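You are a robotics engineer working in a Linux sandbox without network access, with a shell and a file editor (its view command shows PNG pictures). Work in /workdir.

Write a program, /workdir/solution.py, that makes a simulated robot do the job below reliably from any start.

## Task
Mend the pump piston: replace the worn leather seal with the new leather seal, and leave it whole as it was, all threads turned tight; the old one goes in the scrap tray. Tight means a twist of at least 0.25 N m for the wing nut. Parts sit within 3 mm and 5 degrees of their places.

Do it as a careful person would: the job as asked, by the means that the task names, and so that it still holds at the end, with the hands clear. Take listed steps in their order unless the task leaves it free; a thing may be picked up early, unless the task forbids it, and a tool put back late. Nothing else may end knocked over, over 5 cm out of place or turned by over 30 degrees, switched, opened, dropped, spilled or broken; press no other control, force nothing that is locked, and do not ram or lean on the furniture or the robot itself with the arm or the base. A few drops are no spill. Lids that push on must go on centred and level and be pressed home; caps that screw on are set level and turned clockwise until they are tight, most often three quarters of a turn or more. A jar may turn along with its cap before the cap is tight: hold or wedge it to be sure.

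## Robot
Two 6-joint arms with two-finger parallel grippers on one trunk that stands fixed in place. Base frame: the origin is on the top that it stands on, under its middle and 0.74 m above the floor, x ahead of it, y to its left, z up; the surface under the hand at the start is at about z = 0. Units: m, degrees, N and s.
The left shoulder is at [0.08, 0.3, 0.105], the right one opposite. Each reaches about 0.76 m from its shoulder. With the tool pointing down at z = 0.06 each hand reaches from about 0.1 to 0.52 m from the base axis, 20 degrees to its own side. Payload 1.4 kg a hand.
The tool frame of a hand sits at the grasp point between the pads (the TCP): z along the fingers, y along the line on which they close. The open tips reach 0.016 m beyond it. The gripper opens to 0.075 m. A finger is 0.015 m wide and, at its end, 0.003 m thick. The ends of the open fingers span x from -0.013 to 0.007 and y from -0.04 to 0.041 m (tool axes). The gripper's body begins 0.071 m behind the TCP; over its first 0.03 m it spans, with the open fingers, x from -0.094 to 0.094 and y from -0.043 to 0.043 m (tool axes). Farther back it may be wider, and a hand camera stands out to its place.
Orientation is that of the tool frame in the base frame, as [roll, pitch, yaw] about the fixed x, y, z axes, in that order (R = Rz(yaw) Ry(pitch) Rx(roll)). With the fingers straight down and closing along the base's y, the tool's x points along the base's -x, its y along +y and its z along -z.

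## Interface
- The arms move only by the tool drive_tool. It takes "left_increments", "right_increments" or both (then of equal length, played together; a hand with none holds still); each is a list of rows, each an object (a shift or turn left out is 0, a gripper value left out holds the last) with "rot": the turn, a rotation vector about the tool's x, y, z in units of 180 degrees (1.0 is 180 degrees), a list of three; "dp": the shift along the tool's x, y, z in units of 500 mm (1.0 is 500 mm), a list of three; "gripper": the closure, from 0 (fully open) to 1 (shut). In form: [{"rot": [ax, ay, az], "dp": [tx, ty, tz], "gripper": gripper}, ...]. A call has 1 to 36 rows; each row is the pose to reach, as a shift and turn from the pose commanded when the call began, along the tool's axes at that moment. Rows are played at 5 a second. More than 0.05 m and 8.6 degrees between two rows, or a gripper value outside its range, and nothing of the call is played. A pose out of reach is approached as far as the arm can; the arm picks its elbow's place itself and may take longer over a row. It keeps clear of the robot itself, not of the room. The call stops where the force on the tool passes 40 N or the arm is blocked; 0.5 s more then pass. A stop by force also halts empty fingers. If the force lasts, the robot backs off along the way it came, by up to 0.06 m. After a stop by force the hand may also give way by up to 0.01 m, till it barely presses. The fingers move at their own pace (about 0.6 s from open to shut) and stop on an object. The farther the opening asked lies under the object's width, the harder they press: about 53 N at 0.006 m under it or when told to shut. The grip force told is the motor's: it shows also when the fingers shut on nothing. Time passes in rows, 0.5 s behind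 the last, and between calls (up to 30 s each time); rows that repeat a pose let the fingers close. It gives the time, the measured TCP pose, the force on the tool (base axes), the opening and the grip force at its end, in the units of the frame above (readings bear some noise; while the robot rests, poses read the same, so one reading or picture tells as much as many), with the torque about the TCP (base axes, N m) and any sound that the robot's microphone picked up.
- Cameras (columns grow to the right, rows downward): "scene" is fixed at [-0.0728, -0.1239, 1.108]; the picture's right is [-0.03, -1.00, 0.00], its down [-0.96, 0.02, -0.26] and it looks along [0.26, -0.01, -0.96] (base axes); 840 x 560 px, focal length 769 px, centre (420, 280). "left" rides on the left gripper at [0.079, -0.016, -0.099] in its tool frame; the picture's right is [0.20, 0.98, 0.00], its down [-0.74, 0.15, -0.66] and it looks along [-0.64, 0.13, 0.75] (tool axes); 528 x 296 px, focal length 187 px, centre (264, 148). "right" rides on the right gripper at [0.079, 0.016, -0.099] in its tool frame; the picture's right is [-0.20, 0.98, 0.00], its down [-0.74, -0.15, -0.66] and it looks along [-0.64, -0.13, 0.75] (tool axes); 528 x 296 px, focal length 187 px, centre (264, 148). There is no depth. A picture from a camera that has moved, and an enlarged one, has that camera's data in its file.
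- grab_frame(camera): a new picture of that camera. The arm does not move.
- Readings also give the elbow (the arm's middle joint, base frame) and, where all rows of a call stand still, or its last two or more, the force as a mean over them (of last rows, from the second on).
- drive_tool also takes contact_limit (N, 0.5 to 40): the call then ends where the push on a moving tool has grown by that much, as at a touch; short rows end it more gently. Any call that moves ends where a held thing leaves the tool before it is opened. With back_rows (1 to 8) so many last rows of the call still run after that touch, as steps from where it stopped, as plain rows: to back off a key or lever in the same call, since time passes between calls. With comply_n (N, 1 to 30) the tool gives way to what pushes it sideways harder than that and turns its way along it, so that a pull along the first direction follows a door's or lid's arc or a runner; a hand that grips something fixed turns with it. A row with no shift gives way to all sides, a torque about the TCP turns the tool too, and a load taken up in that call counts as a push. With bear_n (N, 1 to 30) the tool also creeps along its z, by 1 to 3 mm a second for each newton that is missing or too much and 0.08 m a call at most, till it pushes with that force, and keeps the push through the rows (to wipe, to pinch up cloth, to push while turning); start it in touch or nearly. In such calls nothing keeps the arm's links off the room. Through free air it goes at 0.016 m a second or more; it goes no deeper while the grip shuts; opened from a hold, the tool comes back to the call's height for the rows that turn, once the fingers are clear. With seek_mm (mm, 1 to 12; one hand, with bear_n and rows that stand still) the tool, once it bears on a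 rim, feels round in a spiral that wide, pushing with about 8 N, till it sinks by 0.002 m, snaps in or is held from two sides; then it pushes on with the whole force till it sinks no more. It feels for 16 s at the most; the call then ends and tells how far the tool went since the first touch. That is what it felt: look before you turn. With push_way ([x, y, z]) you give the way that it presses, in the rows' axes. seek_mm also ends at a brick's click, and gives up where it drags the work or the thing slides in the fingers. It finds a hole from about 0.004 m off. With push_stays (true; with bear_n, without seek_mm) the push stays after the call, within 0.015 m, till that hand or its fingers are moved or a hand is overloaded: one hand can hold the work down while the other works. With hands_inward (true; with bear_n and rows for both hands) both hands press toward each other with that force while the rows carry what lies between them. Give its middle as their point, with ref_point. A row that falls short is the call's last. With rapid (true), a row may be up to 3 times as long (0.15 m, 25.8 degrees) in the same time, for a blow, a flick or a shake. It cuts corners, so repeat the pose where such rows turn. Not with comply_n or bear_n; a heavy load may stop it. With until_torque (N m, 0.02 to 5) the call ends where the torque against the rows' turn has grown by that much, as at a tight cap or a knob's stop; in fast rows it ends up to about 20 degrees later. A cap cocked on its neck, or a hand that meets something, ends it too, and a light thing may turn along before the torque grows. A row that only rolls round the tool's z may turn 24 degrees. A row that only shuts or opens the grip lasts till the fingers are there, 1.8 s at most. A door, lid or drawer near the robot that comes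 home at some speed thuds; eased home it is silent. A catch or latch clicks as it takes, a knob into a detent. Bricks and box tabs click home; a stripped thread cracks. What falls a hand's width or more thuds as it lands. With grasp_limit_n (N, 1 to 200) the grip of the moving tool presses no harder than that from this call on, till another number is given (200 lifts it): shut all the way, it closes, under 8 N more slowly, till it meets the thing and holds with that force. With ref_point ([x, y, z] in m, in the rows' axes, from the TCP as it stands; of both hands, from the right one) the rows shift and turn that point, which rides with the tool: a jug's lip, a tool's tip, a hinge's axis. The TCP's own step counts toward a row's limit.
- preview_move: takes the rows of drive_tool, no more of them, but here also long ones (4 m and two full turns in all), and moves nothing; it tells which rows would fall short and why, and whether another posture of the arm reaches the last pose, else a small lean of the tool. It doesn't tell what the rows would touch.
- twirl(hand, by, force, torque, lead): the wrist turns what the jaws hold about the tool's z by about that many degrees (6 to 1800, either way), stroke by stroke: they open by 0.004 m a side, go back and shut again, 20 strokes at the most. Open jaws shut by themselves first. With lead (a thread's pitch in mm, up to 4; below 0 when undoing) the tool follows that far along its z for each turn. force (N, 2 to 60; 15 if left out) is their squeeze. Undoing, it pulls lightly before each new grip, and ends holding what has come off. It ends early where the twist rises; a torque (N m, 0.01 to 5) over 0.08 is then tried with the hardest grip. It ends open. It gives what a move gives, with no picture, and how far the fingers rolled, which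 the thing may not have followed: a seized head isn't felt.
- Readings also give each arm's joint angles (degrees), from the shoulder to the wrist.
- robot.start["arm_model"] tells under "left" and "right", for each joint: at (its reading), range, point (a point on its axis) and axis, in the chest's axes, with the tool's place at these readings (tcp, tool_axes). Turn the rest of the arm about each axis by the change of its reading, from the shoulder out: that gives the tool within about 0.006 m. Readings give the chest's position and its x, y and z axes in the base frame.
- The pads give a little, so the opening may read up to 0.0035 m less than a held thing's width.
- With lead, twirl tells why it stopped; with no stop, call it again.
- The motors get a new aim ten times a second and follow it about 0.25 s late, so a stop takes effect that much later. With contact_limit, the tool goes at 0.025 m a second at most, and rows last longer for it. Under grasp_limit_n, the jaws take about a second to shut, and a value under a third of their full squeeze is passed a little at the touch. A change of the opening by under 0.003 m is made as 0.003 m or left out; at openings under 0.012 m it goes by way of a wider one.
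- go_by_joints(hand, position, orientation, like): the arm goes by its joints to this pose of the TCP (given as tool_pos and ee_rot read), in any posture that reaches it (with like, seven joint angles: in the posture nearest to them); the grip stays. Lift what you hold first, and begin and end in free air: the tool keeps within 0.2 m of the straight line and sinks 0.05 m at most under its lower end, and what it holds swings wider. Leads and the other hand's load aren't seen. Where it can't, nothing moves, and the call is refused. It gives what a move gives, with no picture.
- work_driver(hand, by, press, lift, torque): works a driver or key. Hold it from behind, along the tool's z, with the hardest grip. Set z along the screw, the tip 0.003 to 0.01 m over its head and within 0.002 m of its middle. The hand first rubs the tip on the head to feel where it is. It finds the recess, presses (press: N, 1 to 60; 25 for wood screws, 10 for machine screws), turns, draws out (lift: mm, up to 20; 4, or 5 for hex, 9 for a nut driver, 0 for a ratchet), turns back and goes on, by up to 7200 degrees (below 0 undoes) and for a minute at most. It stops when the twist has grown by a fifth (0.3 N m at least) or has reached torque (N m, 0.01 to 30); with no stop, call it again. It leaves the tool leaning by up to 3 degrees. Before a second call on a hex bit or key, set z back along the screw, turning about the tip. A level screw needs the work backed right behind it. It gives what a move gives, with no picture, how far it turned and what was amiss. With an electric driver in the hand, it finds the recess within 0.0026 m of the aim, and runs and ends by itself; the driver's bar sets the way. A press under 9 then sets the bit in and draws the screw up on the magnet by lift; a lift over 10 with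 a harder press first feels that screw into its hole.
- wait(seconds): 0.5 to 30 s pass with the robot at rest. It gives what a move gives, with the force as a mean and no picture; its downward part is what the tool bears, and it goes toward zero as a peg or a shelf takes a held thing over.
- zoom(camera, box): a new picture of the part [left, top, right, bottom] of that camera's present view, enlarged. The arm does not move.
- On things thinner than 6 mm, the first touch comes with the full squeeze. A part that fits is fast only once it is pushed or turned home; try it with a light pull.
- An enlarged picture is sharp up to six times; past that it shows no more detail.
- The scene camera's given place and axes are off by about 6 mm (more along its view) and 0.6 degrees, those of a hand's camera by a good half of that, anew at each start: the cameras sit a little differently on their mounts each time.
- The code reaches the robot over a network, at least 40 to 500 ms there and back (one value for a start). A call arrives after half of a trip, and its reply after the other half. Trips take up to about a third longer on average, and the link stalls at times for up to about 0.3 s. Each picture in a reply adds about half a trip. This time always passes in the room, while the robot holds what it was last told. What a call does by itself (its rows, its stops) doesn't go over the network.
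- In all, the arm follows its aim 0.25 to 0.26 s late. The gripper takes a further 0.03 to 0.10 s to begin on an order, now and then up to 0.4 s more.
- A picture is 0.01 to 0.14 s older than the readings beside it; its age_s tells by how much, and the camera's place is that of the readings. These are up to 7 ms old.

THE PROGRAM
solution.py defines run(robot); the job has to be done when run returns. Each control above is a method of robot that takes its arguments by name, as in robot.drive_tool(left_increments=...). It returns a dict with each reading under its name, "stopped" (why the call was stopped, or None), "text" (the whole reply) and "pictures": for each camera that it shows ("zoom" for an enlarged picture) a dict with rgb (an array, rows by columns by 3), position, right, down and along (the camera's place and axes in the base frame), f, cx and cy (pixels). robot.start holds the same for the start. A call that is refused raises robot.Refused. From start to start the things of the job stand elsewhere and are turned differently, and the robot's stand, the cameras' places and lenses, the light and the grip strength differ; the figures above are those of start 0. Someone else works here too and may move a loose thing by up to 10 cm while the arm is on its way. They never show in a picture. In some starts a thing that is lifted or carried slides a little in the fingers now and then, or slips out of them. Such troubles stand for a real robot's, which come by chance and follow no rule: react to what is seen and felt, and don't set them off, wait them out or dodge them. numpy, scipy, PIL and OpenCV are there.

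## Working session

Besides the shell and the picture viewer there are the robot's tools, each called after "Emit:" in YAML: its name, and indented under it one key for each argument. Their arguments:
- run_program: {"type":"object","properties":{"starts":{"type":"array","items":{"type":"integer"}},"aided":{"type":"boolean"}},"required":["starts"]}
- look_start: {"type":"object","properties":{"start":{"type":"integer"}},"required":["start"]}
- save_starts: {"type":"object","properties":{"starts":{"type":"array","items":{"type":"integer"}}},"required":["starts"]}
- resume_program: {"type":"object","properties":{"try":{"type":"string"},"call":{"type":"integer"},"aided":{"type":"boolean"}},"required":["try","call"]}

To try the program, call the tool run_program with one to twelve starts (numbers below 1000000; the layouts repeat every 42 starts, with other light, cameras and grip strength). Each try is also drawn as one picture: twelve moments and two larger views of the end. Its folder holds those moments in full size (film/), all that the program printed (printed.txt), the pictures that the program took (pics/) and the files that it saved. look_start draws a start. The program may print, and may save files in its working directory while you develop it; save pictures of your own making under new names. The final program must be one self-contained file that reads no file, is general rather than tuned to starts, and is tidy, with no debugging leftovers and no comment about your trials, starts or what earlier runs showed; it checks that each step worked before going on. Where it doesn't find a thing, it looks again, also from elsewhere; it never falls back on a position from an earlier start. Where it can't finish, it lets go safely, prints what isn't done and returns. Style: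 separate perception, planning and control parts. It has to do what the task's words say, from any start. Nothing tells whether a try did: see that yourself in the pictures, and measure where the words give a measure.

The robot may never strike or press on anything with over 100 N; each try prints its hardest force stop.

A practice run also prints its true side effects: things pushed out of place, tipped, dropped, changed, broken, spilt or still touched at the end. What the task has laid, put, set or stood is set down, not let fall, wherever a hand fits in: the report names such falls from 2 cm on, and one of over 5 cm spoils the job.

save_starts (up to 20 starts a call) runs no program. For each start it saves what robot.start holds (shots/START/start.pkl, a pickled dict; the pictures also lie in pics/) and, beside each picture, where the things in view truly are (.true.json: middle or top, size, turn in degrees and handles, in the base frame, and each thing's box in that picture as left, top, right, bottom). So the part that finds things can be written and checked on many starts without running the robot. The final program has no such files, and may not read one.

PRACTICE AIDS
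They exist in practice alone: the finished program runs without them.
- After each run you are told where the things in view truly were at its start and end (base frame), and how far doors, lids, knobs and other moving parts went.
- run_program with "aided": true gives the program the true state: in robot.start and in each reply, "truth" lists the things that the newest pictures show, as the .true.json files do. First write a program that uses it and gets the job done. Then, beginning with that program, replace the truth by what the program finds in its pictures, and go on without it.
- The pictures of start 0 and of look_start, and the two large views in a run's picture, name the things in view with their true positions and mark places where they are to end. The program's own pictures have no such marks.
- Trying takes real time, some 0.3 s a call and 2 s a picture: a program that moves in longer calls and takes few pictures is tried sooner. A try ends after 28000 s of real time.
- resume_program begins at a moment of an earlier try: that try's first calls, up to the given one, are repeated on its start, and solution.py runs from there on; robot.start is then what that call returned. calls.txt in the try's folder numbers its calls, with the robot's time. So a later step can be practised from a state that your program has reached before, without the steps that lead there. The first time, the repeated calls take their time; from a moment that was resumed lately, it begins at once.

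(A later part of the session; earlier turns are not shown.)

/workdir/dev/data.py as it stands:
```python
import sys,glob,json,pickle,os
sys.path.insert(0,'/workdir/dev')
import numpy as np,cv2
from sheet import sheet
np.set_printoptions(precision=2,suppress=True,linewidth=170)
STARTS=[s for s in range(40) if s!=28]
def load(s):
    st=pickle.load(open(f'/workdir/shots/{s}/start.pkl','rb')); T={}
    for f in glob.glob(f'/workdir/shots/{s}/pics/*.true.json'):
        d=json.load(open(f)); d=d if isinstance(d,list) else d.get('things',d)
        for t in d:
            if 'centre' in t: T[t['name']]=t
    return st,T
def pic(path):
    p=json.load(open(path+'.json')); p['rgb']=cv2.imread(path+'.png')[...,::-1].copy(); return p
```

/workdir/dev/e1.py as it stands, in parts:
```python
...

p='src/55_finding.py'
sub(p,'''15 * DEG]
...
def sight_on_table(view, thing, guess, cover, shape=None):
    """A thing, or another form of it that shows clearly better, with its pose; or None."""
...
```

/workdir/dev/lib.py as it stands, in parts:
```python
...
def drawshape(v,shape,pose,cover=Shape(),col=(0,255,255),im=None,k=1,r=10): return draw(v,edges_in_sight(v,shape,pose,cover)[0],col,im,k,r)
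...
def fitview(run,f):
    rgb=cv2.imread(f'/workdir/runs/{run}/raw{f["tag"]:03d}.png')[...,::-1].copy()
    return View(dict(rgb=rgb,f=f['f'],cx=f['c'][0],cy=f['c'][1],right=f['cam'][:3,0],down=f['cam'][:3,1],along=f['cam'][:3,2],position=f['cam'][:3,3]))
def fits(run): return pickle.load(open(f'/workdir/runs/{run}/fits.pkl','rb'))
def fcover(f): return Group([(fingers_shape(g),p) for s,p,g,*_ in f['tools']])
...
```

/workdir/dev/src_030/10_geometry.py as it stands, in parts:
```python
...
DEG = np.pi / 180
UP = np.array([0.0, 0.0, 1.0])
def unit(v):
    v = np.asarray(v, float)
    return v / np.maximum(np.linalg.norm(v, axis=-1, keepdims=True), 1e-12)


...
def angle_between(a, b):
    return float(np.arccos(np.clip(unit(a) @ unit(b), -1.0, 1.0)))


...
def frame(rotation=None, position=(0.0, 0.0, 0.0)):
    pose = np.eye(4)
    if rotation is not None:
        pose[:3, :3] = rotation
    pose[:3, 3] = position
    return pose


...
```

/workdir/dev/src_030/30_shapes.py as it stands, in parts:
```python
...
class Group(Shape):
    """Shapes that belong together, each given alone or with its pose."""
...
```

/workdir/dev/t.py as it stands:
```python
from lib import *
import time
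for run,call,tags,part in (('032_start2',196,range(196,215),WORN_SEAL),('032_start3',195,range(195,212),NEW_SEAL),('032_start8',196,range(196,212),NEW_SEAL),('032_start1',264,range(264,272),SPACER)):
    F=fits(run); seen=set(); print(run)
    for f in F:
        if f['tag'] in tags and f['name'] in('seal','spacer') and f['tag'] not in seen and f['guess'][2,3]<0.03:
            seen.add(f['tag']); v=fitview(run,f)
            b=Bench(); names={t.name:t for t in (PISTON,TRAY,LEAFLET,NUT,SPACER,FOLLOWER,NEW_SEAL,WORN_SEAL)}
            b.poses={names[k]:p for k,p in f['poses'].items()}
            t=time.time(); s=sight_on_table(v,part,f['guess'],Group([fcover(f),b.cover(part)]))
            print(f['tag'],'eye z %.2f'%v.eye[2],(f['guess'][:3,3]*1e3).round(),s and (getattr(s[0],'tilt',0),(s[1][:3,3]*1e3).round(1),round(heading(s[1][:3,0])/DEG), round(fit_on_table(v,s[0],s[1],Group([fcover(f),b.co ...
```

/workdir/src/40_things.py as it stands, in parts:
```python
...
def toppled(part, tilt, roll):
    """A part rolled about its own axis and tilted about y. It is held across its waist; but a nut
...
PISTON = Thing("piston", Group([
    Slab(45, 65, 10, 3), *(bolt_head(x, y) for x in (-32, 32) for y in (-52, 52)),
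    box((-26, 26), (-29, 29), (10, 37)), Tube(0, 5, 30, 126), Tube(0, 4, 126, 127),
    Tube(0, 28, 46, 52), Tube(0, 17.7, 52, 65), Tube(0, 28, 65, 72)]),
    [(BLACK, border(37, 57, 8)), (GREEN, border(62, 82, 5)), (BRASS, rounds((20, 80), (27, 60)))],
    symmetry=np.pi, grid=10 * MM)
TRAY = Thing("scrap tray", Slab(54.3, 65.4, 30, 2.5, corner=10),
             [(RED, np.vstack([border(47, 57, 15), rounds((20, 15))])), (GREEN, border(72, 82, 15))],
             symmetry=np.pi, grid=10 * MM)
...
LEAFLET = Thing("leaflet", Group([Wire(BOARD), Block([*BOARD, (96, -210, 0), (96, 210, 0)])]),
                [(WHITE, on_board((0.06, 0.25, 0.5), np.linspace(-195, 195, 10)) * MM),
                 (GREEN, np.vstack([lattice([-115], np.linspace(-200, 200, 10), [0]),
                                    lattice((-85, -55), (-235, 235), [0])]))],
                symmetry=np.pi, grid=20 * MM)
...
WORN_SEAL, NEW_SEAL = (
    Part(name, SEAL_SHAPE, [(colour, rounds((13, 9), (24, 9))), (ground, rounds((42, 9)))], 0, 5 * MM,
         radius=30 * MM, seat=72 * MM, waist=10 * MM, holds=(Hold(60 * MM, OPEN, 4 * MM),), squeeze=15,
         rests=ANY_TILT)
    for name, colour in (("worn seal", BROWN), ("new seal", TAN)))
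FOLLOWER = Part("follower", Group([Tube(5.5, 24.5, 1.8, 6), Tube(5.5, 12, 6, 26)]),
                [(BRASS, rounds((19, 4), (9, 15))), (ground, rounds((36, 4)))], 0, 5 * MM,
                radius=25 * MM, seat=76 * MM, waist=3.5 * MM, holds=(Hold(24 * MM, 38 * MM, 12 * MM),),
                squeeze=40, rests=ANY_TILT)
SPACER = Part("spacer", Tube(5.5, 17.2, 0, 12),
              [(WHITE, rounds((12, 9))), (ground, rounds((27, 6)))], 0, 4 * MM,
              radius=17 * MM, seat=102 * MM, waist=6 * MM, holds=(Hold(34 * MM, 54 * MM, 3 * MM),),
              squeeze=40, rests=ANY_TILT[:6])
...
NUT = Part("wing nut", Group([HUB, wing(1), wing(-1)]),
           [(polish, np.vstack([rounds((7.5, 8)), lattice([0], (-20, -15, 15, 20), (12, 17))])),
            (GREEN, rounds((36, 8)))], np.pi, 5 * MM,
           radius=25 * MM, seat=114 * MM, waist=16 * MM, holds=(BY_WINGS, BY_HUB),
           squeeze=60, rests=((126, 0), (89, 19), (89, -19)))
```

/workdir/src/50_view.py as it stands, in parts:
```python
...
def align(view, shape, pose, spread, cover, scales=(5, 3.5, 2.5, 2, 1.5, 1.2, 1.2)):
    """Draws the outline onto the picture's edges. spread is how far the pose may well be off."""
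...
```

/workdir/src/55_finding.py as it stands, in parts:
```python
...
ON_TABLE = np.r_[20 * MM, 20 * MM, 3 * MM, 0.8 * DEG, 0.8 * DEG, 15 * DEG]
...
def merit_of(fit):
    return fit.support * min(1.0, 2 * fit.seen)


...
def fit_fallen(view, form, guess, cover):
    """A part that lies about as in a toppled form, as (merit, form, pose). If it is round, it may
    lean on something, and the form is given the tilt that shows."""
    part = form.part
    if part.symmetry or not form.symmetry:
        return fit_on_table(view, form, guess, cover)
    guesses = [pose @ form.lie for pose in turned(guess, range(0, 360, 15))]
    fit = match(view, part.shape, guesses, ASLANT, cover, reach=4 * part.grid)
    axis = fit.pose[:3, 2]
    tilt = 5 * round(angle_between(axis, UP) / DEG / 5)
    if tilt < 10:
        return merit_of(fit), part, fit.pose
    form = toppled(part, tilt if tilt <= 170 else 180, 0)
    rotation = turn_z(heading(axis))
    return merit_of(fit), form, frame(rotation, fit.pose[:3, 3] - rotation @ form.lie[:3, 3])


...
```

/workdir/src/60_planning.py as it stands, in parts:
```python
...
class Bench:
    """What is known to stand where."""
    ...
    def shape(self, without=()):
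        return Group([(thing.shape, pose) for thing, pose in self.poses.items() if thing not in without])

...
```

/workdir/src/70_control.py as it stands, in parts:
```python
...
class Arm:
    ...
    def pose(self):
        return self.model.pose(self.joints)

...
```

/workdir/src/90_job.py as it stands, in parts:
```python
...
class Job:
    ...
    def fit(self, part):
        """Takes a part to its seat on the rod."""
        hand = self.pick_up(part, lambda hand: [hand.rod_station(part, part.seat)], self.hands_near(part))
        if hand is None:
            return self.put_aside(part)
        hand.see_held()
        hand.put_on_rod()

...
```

```bash
cd /workdir && cat dev/lib.py dev/chaos.py build.sh && ./build.sh dev/harness.py dev/chaos.py && cd dev && time python3 t.py
```

```text
import glob
from data import *
for _f in sorted(glob.glob('/workdir/src/*.py')): exec(compile(open(_f).read(),_f,'exec'))
def draw(v,X,col=(0,255,255),im=None,k=1,r=10):
    im=cv2.resize(v.rgb,None,fx=k,fy=k,interpolation=cv2.INTER_CUBIC) if im is None else im
    for u in v.project(X)*k:
        if np.abs(u).max()<5e3: cv2.circle(im,tuple(int(x) for x in np.round((u-0.5)*16)),r,col,-1,cv2.LINE_AA,4)
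    return im
def drawshape(v,shape,pose,cover=Shape(),col=(0,255,255),im=None,k=1,r=10): return draw(v,edges_in_sight(v,shape,pose,cover)[0],col,im,k,r)
def tpose(t): return frame(turn_z(np.radians(t['yaw']+90)),t['centre'][:2]+[t['foot_top_z'][0]])
def crop(v,im,P,h,k=1):
    c=(v.project(np.array(P,float))*k).astype(int); im=np.pad(im,((2*h,2*h),(2*h,2*h),(0,0))); c=np.clip(c,-h,np.array(im.shape[1::-1])-3*h)
    return im[c[1]+h:c[1]+3*h,c[0]+h:c[0]+3*h]
def fitview(run,f):
    rgb=cv2.imread(f'/workdir/runs/{run}/raw{f["tag"]:03d}.png')[...,::-1].copy()
    return View(dict(rgb=rgb,f=f['f'],cx=f['c'][0],cy=f['c'][1],right=f['cam'][:3,0],down=f['cam'][:3,1],along=f['cam'][:3,2],position=f['cam'][:3,3]))
def fits(run): return pickle.load(open(f'/workdir/runs/{run}/fits.pkl','rb'))
def fcover(f): return Group([(fingers_shape(g),p) for s,p,g,*_ in f['tools']])
def refine(build,p0,cases,sig=1.0,symmetric=True,prior=1.0):
    """cases: (view,pose,cover); Gauss-Newton over shape parameters and poses"""
    p=np.array(p0,float); poses=[c[1] for c in cases]
    for scale in (3,2.5,2,2,1.5,1.5,1.2,1.2):
        H=np.eye(len(p))/prior**2; g=(np.array(p0)-p)/prior**2; sup=[]
        for i,(v,_,cover) in enumerate(cases):
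            m=align(v,build(p),poses[i],np.r_[[3*MM]*3,2*DEG,2*DEG,(0.01 if symmetric else 3)*DEG],cover,(scale,scale)); poses[i]=T=m.pose; sup.append(m.support)
            eye=apply(inverse(T),v.eye)
            def pts(q): return [np.vstack(c) for c in zip(*build(q).edges(eye))]
            X,t=pts(p); ok=~build(p).hides(X,eye)&~cover.hides(apply(T,X),v.eye)&v.inside(v.project(apply(T,X)))
            W=apply(T,X[ok]); u=v.project(W); n=v.normals(W,t[ok]@T[:3,:3].T); off,c=v.nearest_edges(u,n,scale)
            w=np.minimum(c/10,1)*(c>2)/(1+(off/(0.5*scale))**2); J=[]
            for k in range(len(p)):
                X2=pts(p+1e-4*np.eye(len(p))[k])[0]
                if len(X2)!=len(X): X2=2*X-pts(p-1e-4*np.eye(len(p))[k])[0]
                J.append(((v.project(apply(T,X2[ok]))-u)*n).sum(1)/1e-4)
            for k in range(6): J.append(((v.project(apply(displaced(T,np.eye(6)[k]*1e-6),X[ok]))-u)*n).sum(1)/1e-6)
            J=np.array(J).T; A=J.T*w@J; b=J.T*w@off; N=len(p); A[N:,N:]+=np.diag(1/np.r_[[2*MM]*3,[1*DEG]*3]**2)
            S=A[:N,N:]@np.linalg.inv(A[N:,N:]); H+=A[:N,:N]-S@A[N:,:N]; g+=b[:N]-S@b[N:]
        p=p+np.linalg.solve(H,g)
    print(p,'sd',np.sqrt(np.diag(np.linalg.inv(H))),'support',np.array(sup)); return p,poses
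class _U(pickle.Unpickler):
    def persistent_load(s,i): return None if i in ('robot','refused') else toppled(globals()[i[0]],*(i+(0,))[1:3]) if isinstance(i,tuple) else globals()[i]
def _set(s, d): s.earlier = None; s.__dict__.update(d); s.maps = {}; s.smooth = cv2.GaussianBlur(s.rgb.astype(np.float32), (0, 0), 0.7)
View.__setstate__=_set
def state(run,k=-1):
    fs=sorted(glob.glob(f'/workdir/runs/{run}/state*.pkl')); f=fs[k] if k<len(fs) and k<20 else f'/workdir/runs/{run}/state{k:03d}.pkl'
    return _U(open(f,'rb')).load()

# ---- fault injection: opens the fingers now and then during a carry
_C = dict(rng=None, drops=0, armed=False, last=None, told=True)
_CHANCE = {'wing nut': 0.45, 'follower': 0.25, 'spacer': 0.15, 'new seal': 0.2, 'worn seal': 0.15}; _MOST = 3
Job.MOST_SETBACKS, Job.MOST_STEPS = 12, 60
_travel = Hand.travel
def _tr(self, goal, gap=OPEN):
    if _C['rng'] is None: _C['rng'] = np.random.default_rng(int(abs(self.bench.rod()[0]) * 1e7))
    part = self.arm.part
    _C['armed'] = bool(part) and not isinstance(part, Toppled) and _C['drops'] < _MOST and _C['rng'].random() < _CHANCE[part.name]
    _C['arm'] = self.arm
    try: return _travel(self, goal, gap)
    finally: _C['armed'] = False
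Hand.travel = _tr
_get = _Spy.__getattr__
def _g(s, n):
    f = _get(s, n)
    def g(**k):
        if n == 'drive_tool' and _C['armed']:
            _C['armed'] = False; arm = _C['arm']; key = arm.side + '_increments'; rows = k[key]
            i = int(_C['rng'].integers(1, min(8, max(2, len(rows) - 1))))
            k[key] = [dict(r, gripper=max(0, 1 - (arm.gap + 0.008) / OPEN)) if j >= i else r for j, r in enumerate(rows[:i + 3])]
            r = f(**k); _C['drops'] += 1; _C['last'] = arm.part.name; _C['told'] = False
            log('CHAOS', arm.part.name, 'row', i, 'of', len(rows), 'at', (np.array(r[arm.side + '_tool_pos']) * 1e3).round())
            r['stopped'] = r['stopped'] or 'chaos'
            return r
        r = f(**k)
        if not _C['told'] and n in ('zoom', 'grab_frame'):
            for t in r.get('truth') or []:
                if all(w in str(t.get('name')) for w in _C['last'].split()):
                    log('TRUTH', t.get('name'), t.get('centre'), t.get('foot_top_z'), 'yaw', t.get('yaw'), 'tilt', t.get('tilt')); _C['told'] = True
        return r
    return g
_Spy.__getattr__ = _g
#!/bin/bash
# usage: build.sh [extra files appended]
cd /workdir; cat src/*.py "$@" > solution.py; python -c "
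import ast;ast.parse(open('solution.py').read())"; python -m pyflakes solution.py 2>/dev/null | head; wc -l solution.py
2440 solution.py
032_start2
196 eye z 0.23 [ 382. -256.    0.] None 2.4s
198 eye z 0.23 [ 412. -166.    0.] None 2.2s
199 eye z 0.23 [ 407. -141.    0.] None 2.3s
200 eye z 0.23 [ 417. -191.    0.] None 2.3s
201 eye z 0.23 [ 382. -136.    0.] None 2.4s
202 eye z 0.23 [ 437. -166.    0.] None 2.3s
203 eye z 0.23 [ 297. -256.    0.] (90, array([ 308.6, -261.1,   -0.1]), -90, 0.65) 2.6s
205 eye z 1.02 [ 415. -150.    0.] (40, array([ 404.4, -152.7,    1.1]), -1, 0.76) 2.7s
206 eye z 1.02 [ 400. -170.    0.] (40, array([ 404.1, -152.6,    1.6]), -1, 0.74) 2.7s
207 eye z 1.02 [ 425. -175.    0.] (40, array([ 404.4, -152.7,    1. ]), -1, 0.77) 2.8s
208 eye z 1.02 [ 400. -130.    0.] (40, array([ 404.4, -152.7,    1.1]), -1, 0.76) 2.7s
209 eye z 1.02 [ 400. -195.    0.] None 2.4s
210 eye z 1.02 [ 425. -125.    0.] None 2.5s
213 eye z 1.02 [ 415. -150.    0.] (40, array([ 404.3, -152.7,    1.2]), -1, 0.76) 2.7s
214 eye z 1.02 [ 400. -170.    0.] (40, array([ 404.1, -152.6,    1.6]), -1, 0.75) 2.7s
032_start3
197 eye z 0.23 [307.  84.   0.] None 1.5s
199 eye z 0.23 [302. 139.   0.] (15, array([300.1, 140.7,   1.3]), 89, 0.91) 2.6s
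200 eye z 0.23 [317. 159.   0.] None 2.5s
201 eye z 0.23 [327. 134.   0.] None 2.4s
202 eye z 0.23 [272. 154.   0.] None 2.5s
203 eye z 0.23 [292. 169.   0.] None 2.5s
204 eye z 0.23 [282. 124.   0.] None 2.3s
206 eye z 1.00 [295. 135.   0.] (15, array([299.9, 140.3,   0.4]), 90, 0.66) 2.7s
207 eye z 1.00 [275. 150.   0.] (75, array([289.4, 167.6,   6.6]), 60, 0.65) 2.7s
208 eye z 1.00 [270. 125.   0.] None 2.5s
209 eye z 1.00 [180. -25.   0.] None 2.4s
210 eye z 1.00 [295. 110.   0.] None 2.5s
211 eye z 1.00 [190. 590.   0.] None 2.7s
032_start8
196 eye z 0.19 [ 315. -120.    0.] None 2.5s
198 eye z 0.19 [315.  -5.   0.] (30, array([303.5, -11.2,   3.4]), 35, 0.86) 2.6s
199 eye z 0.19 [295.  20.   0.] None 2.5s
200 eye z 0.19 [285. -15.   0.] (30, array([303.3, -11.3,   3.4]), 35, 0.85) 2.7s
201 eye z 0.19 [315. -30.   0.] (30, array([303.1, -11.3,   3.6]), 35, 0.85) 2.7s
203 eye z 0.44 [310.  50.   0.] (30, array([305.2, -14.6,  -0.3]), 37, 0.84) 3.1s
204 eye z 0.44 [305.  25.   0.] (30, array([305.3, -14.1,  -0.5]), 37, 0.85) 3.1s
205 eye z 0.44 [290.  65.   0.] None 2.6s
206 eye z 0.44 [415.   5.   0.] None 2.6s
207 eye z 0.44 [320.  75.   0.] None 2.7s
208 eye z 0.44 [285.  40.   0.] None 2.6s
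211 eye z 0.44 [310.  50.   0.] (30, array([305.5, -13.3,  -0.8]), 37, 0.82) 3.1s
032_start1
266 eye z 0.24 [310.  69.   0.] None 0.8s
268 eye z 0.24 [350. 129.   0.] (0, array([340.6, 123.4,   7.7]), 0, 0.86) 0.1s
270 eye z 0.14 [341. 123.   8.] (0, array([339.8, 123.9,   8.8]), 0, 0.81) 0.1s
real	1m44.291s
user	1m43.717s
sys	0m0.612s
```

```bash
cd /workdir/dev && cat > t2.py <<'E'
from lib import *
ims=[]
for run,tag,part in (('032_start2',203,WORN_SEAL),('032_start2',198,WORN_SEAL),('032_start3',207,NEW_SEAL),('032_start2',205,WORN_SEAL)):
    f=[f for f in fits(run) if f['tag']==tag and f['name']=='seal'][0]; v=fitview(run,f)
    b=Bench(); names={t.name:t for t in (PISTON,TRAY,LEAFLET,NUT,SPACER,FOLLOWER,NEW_SEAL,WORN_SEAL)}
    b.poses={names[k]:p for k,p in f['poses'].items()}
    cover=Group([fcover(f),b.cover(part)])
    s=sight_on_table(v,part,f['guess'],cover)
    im=v.rgb.copy()
    if s:
        im=drawshape(v,s[0].shape,s[1],cover,im=im,r=20)
        m=align(v,s[0].shape,s[1],ON_TABLE,cover); print(tag,m.support,m.seen)
    ims.append(cv2.resize(im,(700,int(700*im.shape[0]/im.shape[1]))))
W=np.hstack([np.vstack([ims[0],ims[2]]),np.vstack([ims[1],ims[3]])])
cv2.imwrite('../view/a.png',W[...,::-1])
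E
python3 t2.py
```

```text
203 0.6910911031912944 0.6453900709219859
207 0.6649152718828968 1.0
205 0.7634257842864481 0.9238095238095239
```

View /workdir/view/a.png

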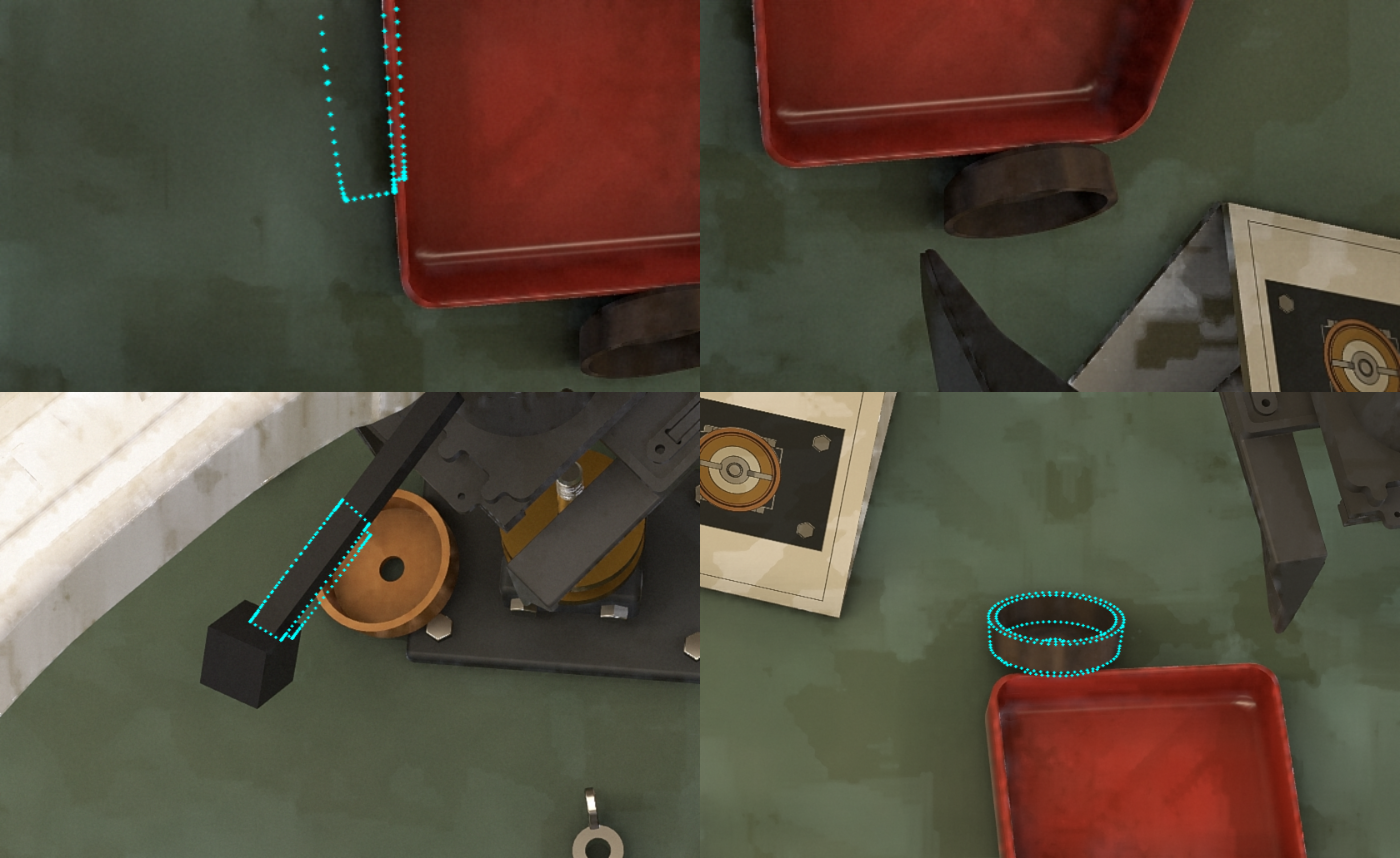

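```bash
cd /workdir && cat dev/ed.py && python3 - <<'E'
import sys; sys.path.insert(0,'dev')
p='src/55_finding.py'; s=open(p).read()
s=s.replace('''    lean on something, and the form is given the tilt that shows."""''','''    lean on something, and the form is given the tilt that shows. Seen edge on, it counts for less."""''')
s=s.replace('''    axis = fit.pose[:3, 2]
    tilt = 5 * round(angle_between(axis, UP) / DEG / 5)
    if tilt < 10:
        return merit_of(fit), part, fit.pose
''','''    axis = fit.pose[:3, 2]
    merit = merit_of(fit) * min(0.5 + 1.7 * abs(axis @ unit(view.eye - fit.pose[:3, 3])), 1.0)
    tilt = 5 * round(angle_between(axis, UP) / DEG / 5)
    if tilt < 10:
        return merit, part, fit.pose
''')
s=s.replace('''    return merit_of(fit), form, frame(rotation''','''    return merit, form, frame(rotation''')
open(p,'w').write(s)
E
cd dev && cat > t2.py <<'E'
from lib import *
ims=[]
for run,tag,part in (('032_start2',203,WORN_SEAL),('032_start2',198,WORN_SEAL),('032_start2',199,WORN_SEAL),('032_start3',207,NEW_SEAL),('032_start2',205,WORN_SEAL)):
    f=[f for f in fits(run) if f['tag']==tag and f['name']=='seal'][0]; v=fitview(run,f)
    b=Bench(); names={t.name:t for t in (PISTON,TRAY,LEAFLET,NUT,SPACER,FOLLOWER,NEW_SEAL,WORN_SEAL)}
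    b.poses={names[k]:p for k,p in f['poses'].items()}
    cover=Group([fcover(f),b.cover(part)])
    R=[fit_fallen(v,toppled(part,*r),f['guess'],cover) for r in part.rests]
    print(tag,[(round(m,2),getattr(t,'tilt',0)) for m,t,p in R])
    m,t,p=max(R,key=lambda r:r[0])
    im=drawshape(v,t.shape,p,cover,im=v.rgb.copy(),r=20)
    ims.append(cv2.resize(im,(700,int(700*im.shape[0]/im.shape[1]))))
W=np.hstack([ims[1],ims[2]])
cv2.imwrite('../view/a.png',W[...,::-1])
E
python3 t2.py
```

```text
def sub(p, a, b):
    s=open(p).read(); assert s.count(a)==1,(p,a,s.count(a)); open(p,'w').write(s.replace(a,b))
def between(p, a, b, new):
    s=open(p).read(); i=s.index(a); j=s.index(b,i) if b else len(s); open(p,'w').write(s[:i]+new+s[j:])
203 [(0.04, 20), (0.09, 30), (0.1, 45), (0.13, 60), (np.float64(0.18), 75), (np.float64(0.35), 90), (np.float64(0.16), 100), (0.16, 120), (0.11, 145), (0.11, 155), (0.06, 165), (0.02, 180)]
198 [(0.25, 20), (0.24, 35), (0.38, 40), (np.float64(0.17), 60), (np.float64(0.21), 75), (0.22, 90), (0.18, 105), (np.float64(0.13), 120), (np.float64(0.32), 135), (0.23, 155), (0.26, 155), (0.12, 180)]
199 [(0.19, 20), (0.23, 35), (0.51, 40), (0.16, 60), (np.float64(0.18), 75), (0.22, 85), (0.17, 100), (np.float64(0.2), 120), (np.float64(0.29), 135), (np.float64(0.31), 145), (0.23, 160), (0.16, 180)]
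207 [(0.21, 10), (0.24, 30), (0.23, 50), (0.2, 55), (np.float64(0.35), 75), (np.float64(0.13), 90), (np.float64(0.19), 105), (0.27, 120), (0.38, 140), (0.23, 150), (0.24, 160), (0.18, 180)]
205 [(0.15, 15), (0.26, 35), (0.75, 40), (np.float64(0.12), 60), (0.16, 75), (0.19, 90), (0.17, 105), (0.2, 120), (0.36, 135), (0.3, 140), (0.24, 165), (0.12, 180)]
```

View /workdir/view/a.png

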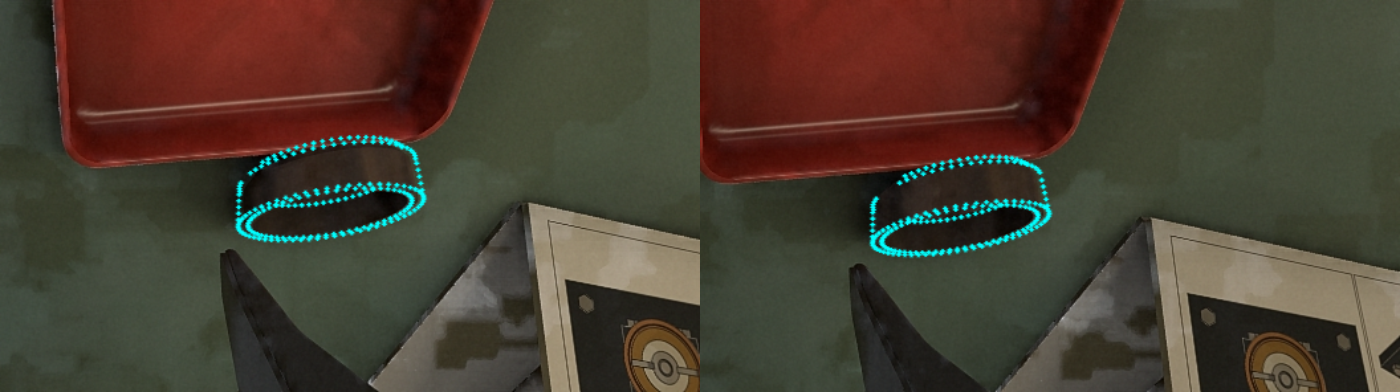

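```bash
cd /workdir && ./build.sh dev/harness.py dev/chaos.py && cat dev/lg.sh && cat dev/harness.py | head -150 && cat dev/events.py
```

```text
2441 solution.py
#!/bin/bash
# lg.sh run from-pattern [n] : compact log
sed -n "/$2/,\$p" /workdir/runs/$1/log.txt | grep -v "match stack\|trim True\|sup 0\.[0-3].* seen 1.00\| stow$\|set_gap" | sed 's/ q \[[^]]*\]//; s/  */ /g; s/\[ /[/g; s/ \]/]/g; s/\. / /g; s/\.\]/]/g' | cut -c1-${4:-150} | head -${3:-100}


# ---- development harness
import pickle as _pk, time as _time, os as _os, json as _json, glob as _glob, io as _io
np.set_printoptions(precision=2, suppress=True, linewidth=200)
_LOG = open('log.txt', 'w'); _S = dict(clock=0, calls=0, pic=0, depth=0, fits=[], job=None, robot=None)
def log(*a): print('%5.1f #%-3d' % (_S['clock'], _S['calls']) + '  ' * _S['depth'], *a, file=_LOG, flush=True)
class _Spy:
    def __init__(s, r): s.r = r; s.start = r.start; s.Refused = r.Refused
    def __getattr__(s, n):
        f = getattr(s.r, n)
        def g(**k):
            try: r = f(**k)
            except s.Refused as e:
                _S['calls'] += 1; log('REFUSED', n, e); raise
            _S['calls'] += 1; _S['clock'] = r.get('clock', _S['clock'])
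            x = [l for l in r['text'].split('\n') if l and not l.startswith(('clock', 'left_', 'right_', 'chest ', 'left joints allow', 'right joints allow'))]
            if n in ('drive_tool', 'go_by_joints', 'wait') and (x or r['stopped']): log('!!', n, r['stopped'] if str(r['stopped']) not in r['text'] else '', ' | '.join(x)[:400])
            return r
        return g
def _name(shape):
    for t in (PISTON, TRAY, LEAFLET, NEW_SEAL, FOLLOWER, SPACER, NUT):
        if t.shape is shape: return t.name.split()[-1]
    if isinstance(shape, Group) and len(shape.members) == 1 and shape.members[0][0] is not PISTON.shape: return _name(shape.members[0][0]) + '@%.0f' % (angle_between(shape.members[0][1][:3, 2], UP) / DEG)
    return 'stack' if isinstance(shape, Group) and shape.members[0][0] is PISTON.shape else 'fingers'
_match = match; _IMS = {}
def match(view, shape, guesses, spread, cover=Shape(), *a, **k):
    m = _match(view, shape, guesses, spread, cover, *a, **k)
    if not hasattr(view, 'tag'): view.tag = _S['calls']
    if view.tag not in _IMS:
        _IMS.clear(); _IMS[view.tag] = cv2.resize(view.rgb, None, fx=2, fy=2)[..., ::-1].copy(); cv2.imwrite('raw%03d.png' % view.tag, view.rgb[..., ::-1], [cv2.IMWRITE_PNG_COMPRESSION, 1])
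    im = _IMS[view.tag]
    col = (255, 255, 0) if m.support > 0.4 else (0, 0, 255)
    for u in view.project(edges_in_sight(view, shape, m.pose, cover)[0]) * 2: cv2.circle(im, tuple(int(x) for x in np.round((u - 0.5) * 16)), 13, col, -1, cv2.LINE_AA, 4)
    cv2.imwrite('fit%03d.jpg' % view.tag, im)
    g = min(guesses, key=lambda g: np.linalg.norm(difference(m.pose, g) * [1, 1, 1, .03, .03, .03]))
    log('match', _name(shape), 'pic', view.tag, 'sup %.2f seen %.2f' % (m.support, m.seen), 'at', (m.pose[:3, 3] * 1e3).round(1), 'd', (difference(m.pose, g) * ([1e3] * 3 + [57.3] * 3)).round(1))
    _S['fits'].append(dict(tag=view.tag, name=_name(shape), pose=m.pose, guess=g, cam=view.pose, f=view.focal, c=view.centre, support=m.support, tools=[(h.arm.side, h.arm.pose, h.arm.gap, h.arm.part and h.arm.part.name, h.arm.grip and h.arm.grip.pose) for h in _S['job'].hands], poses={t.name: p for t, p in _S['job'].bench.poses.items()}))
    return m
def _fmt(x):
    if isinstance(x, Thing): return x.name + ('@%d/%d' % (x.tilt, x.roll) if isinstance(x, Toppled) else '')
    if isinstance(x, Hand): return x.arm.side
    if isinstance(x, Grip): return 'w%.0f h%.0f p%.0f' % (x.hold.width * 1e3, x.hold.heading / DEG, angle_between(x.pose[:3, 2], -UP) / DEG * -np.sign((x.pose[:3, :3] @ UP)[0]))
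    if isinstance(x, Station): return 'St%s' % (x.position * 1e3).round(0)
    if isinstance(x, np.ndarray): return str(((x[:3, 3] if x.shape == (4, 4) else x) * 1e3).round(1)) if x.shape in ((4, 4), (3,)) else '.'
    if isinstance(x, (tuple, list)): return '(' + ' '.join(map(_fmt, x[:4])) + ')'
    if isinstance(x, float): return '%.3f' % x
    return str(x) if isinstance(x, (int, str, bool, type(None), np.bool_)) else '.'
def _trace(cls, names, after=None):
    for n in names:
        if not hasattr(cls, n): continue
        def wrap_(f, n=n):
            def g(self, *a, **k):
                if after is None: log(n, *map(_fmt, a))
                _S['depth'] += 1; c0 = _S['calls']
                try: r = f(self, *a, **k)
                except Exception as e:
                    _S['depth'] -= 1
                    if not getattr(e, 'told', 0): e.told = 1; log('SETBACK in', n, e)
                    raise
                _S['depth'] -= 1
                if after: log(n, after(self, r, *a, **k))
                elif r is not None: log('->', _fmt(r))
                return r
            return g
        setattr(cls, n, wrap_(getattr(cls, n)))
_ft = lambda s: 'F%s Tz %.2f gap %.1f/%.0f' % (np.round(s.reading('force')), s.reading('ft_torque')[2], s.gap * 1e3, s.reading('grasp_force'))
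_trace(Arm, ['glide'], lambda s, r, path, *a, **k: '%s n%d err %s q %s at %s %s' % (s.side[0], len(path), (difference(s.pose, s.model.pose(path[-1]))[:3] * 1e3).round(1), ((s.joints - path[-1]) / DEG).round(1), (s.pose[:3, 3] * 1e3).round(0), _ft(s)))
_trace(Arm, ['trim'], lambda s, r, p, t, tol: '%s err %s' % (np.linalg.norm((apply(s.pose, p) - t) * [1, 1, .5]) < tol, ((apply(s.pose, p) - t) * 1e3).round(1)))
_trace(Arm, ['set_gap', 'shut'], lambda s, r, *a, **k: _ft(s))
_trace(Hand, ['see_held'], lambda s, r, *a, **k: '%s grip %s tilt %.1f at %s' % (r, (s.arm.grip.pose[:3, 3] * 1e3).round(1), angle_between(s.arm.load_pose[:3, 2], UP) / DEG, (s.arm.load_pose[:3, 3] * 1e3).round(1)))
_trace(NutTurner, ['look'], lambda s, r, *a, **k: 'foot %s height %.2f yaw %.1f hand %.1f' % ((s.foot * 1e3).round(1), s.height * 1e3, (s.yaw - s.middle) / DEG, (s.hand_yaw() - s.middle) / DEG))
_wrench = NutTurner.wrench
def _w(s, twist):
    seq, play = [], s.arm.play
    def p(*a, **k):
        r = play(*a, **k); seq.append('%.0f:%.2f' % ((s.hand_yaw() - s.middle) / DEG, -s.arm.pose[:3, 2] @ s.arm.reading('ft_torque'))); return r
    s.arm.play = p
    try: return _wrench(s, twist)
    finally: del s.arm.play; log('twists', *seq[:3], '..', *seq[3:][-12:])
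NutTurner.wrench = _w
_quiet = ('see_held', 'obstacles', 'check', 'holds', 'travel', 'slide', 'piston_picture', 'station_of', 'rod_station', 'backed_off', 'swing', 'view_from_above', 'see_rod', 'heading_at', 'see_on_rod', 'stack_up', 'call', 'next_step', 'work', 'parking_stations', 'pose_at', 'hand_yaw', 'look', 'seize', 'stroke', 'see_rod_and_held', 'clear_of', 'attempt', 'outlooks', 'scene_picture', 'clear_view', 'fold', 'note_turn', 'locate_rod', 'count_move', 'way_to', 'above', 'best_at_nut', 'has_failed', 'hands_near')
for _c in (Hand, Job, NutTurner): _trace(_c, [n for n in vars(_c) if not n.startswith('_') and callable(getattr(_c, n)) and n not in _quiet and (_c, n) not in ((NutTurner, 'let_go'), (Job, 'take'))])
_G = globals()
class _P(_pk.Pickler):
    def persistent_id(s, o):
        if isinstance(o, _Spy): return 'robot'
        if o is _S['robot'].Refused: return 'refused'
        if isinstance(o, type) and _G.get(o.__name__) is o and o.__module__ == __name__: return o.__name__
        if isinstance(o, Toppled): return (s.persistent_id(o.part), o.tilt, o.roll)
        if isinstance(o, Thing): return next(k for k, v in _G.items() if v is o and k.isupper())
class _U(_pk.Unpickler):
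    def persistent_load(s, i): return _S['robot'] if i == 'robot' else _S['robot'].Refused if i == 'refused' else toppled(_G[i[0]], *(i + (0,))[1:3]) if isinstance(i, tuple) else _G[i]
View.__getstate__ = lambda s: {k: v for k, v in s.__dict__.items() if k not in ('edge_maps', 'tints', 'smooth', 'maps')}
def _set(s, d): s.earlier = None; s.__dict__.update(d); s.maps = {}; s.smooth = cv2.GaussianBlur(s.rgb.astype(np.float32), (0, 0), 0.7)
View.__setstate__ = _set
def checkpoint():
    with open('state%03d.pkl' % _S['calls'], 'wb') as f: _P(f).dump(_S['job'])
    _pk.dump(_S['fits'], open('fits.pkl', 'wb'))
_next = Job.next_step
def _step(self):
    _S['job'] = self; checkpoint(); return _next(self)
Job.next_step = _step
_run = run
def run(robot):
    t = _time.time(); _S['robot'] = spy = _Spy(robot)
    try:
        if robot.start.get('clock', 1) > 0:
            path = open('/workdir/dev/resume.txt').read().strip()
            _S['job'] = job = _U(open('/workdir/runs/' + path, 'rb')).load(); _S['calls'] = int(path[-7:-4]); _S['clock'] = robot.start.get('clock', 0)
            _G.get('experiment', lambda job, robot: job.work())(job, spy)
        else: _run(spy)
    finally:
        _pk.dump(_S['fits'], open('fits.pkl', 'wb')); log('end; real %.0f cpu %.0f' % (_time.time() - t, _time.process_time()))
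        for h in _S['job'].hands: log(h.arm.side, 'errors', h.arm.model.errors / h.arm.model.SPREAD, 'lead', (h.arm.lead / DEG).ravel(), 'break', (h.arm.breakaway / DEG)[:, [1, 3, 4]].ravel())
import sys,glob,re
import numpy as np
for run in sys.argv[1:]:
  for d in sorted(glob.glob(f'/workdir/runs/{run}_start*'),key=lambda d:int(d.split('start')[-1])):
    L=open(d+'/log.txt').read().split('\n'); ev=[]
    for i,l in enumerate(L):
        t=l.split()[0] if l.strip() else ''
        if 'see_on_table' in l and 'tray' not in l:
            m=re.search(r'sup ([\d.]+).* d \[([^\]]*)\]',L[i+1])
            if m:
                dd=np.array(m.group(2).split(),float)
                if float(m.group(1))<0.45 or np.hypot(*dd[:2])>12: ev.append(f"{t}:{l.split()[-1]} moved? sup{m.group(1)} d{np.hypot(*dd[:2]):.0f}")
        if 'SETBACK' in l: ev.append(t+':'+l.split('SETBACK in ')[1][:50])
        if '!!' in l and 'torque' not in l and 'left the tool' not in l: ev.append(t+':'+l.split('!!')[1][:70])
        if 'see_held' in l:
            m=re.search(r'tilt ([\d.]+)',l)
            if 'False' in l or float(m.group(1))>6: ev.append(t+':held '+('unseen' if 'False' in l else 'tilt'+m.group(1)))
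    end=[l for l in L if 'end; real' in l]
    print(d.split('/')[-1],end[0].split()[0] if end else '?','|'.join(ev[:8]))
```

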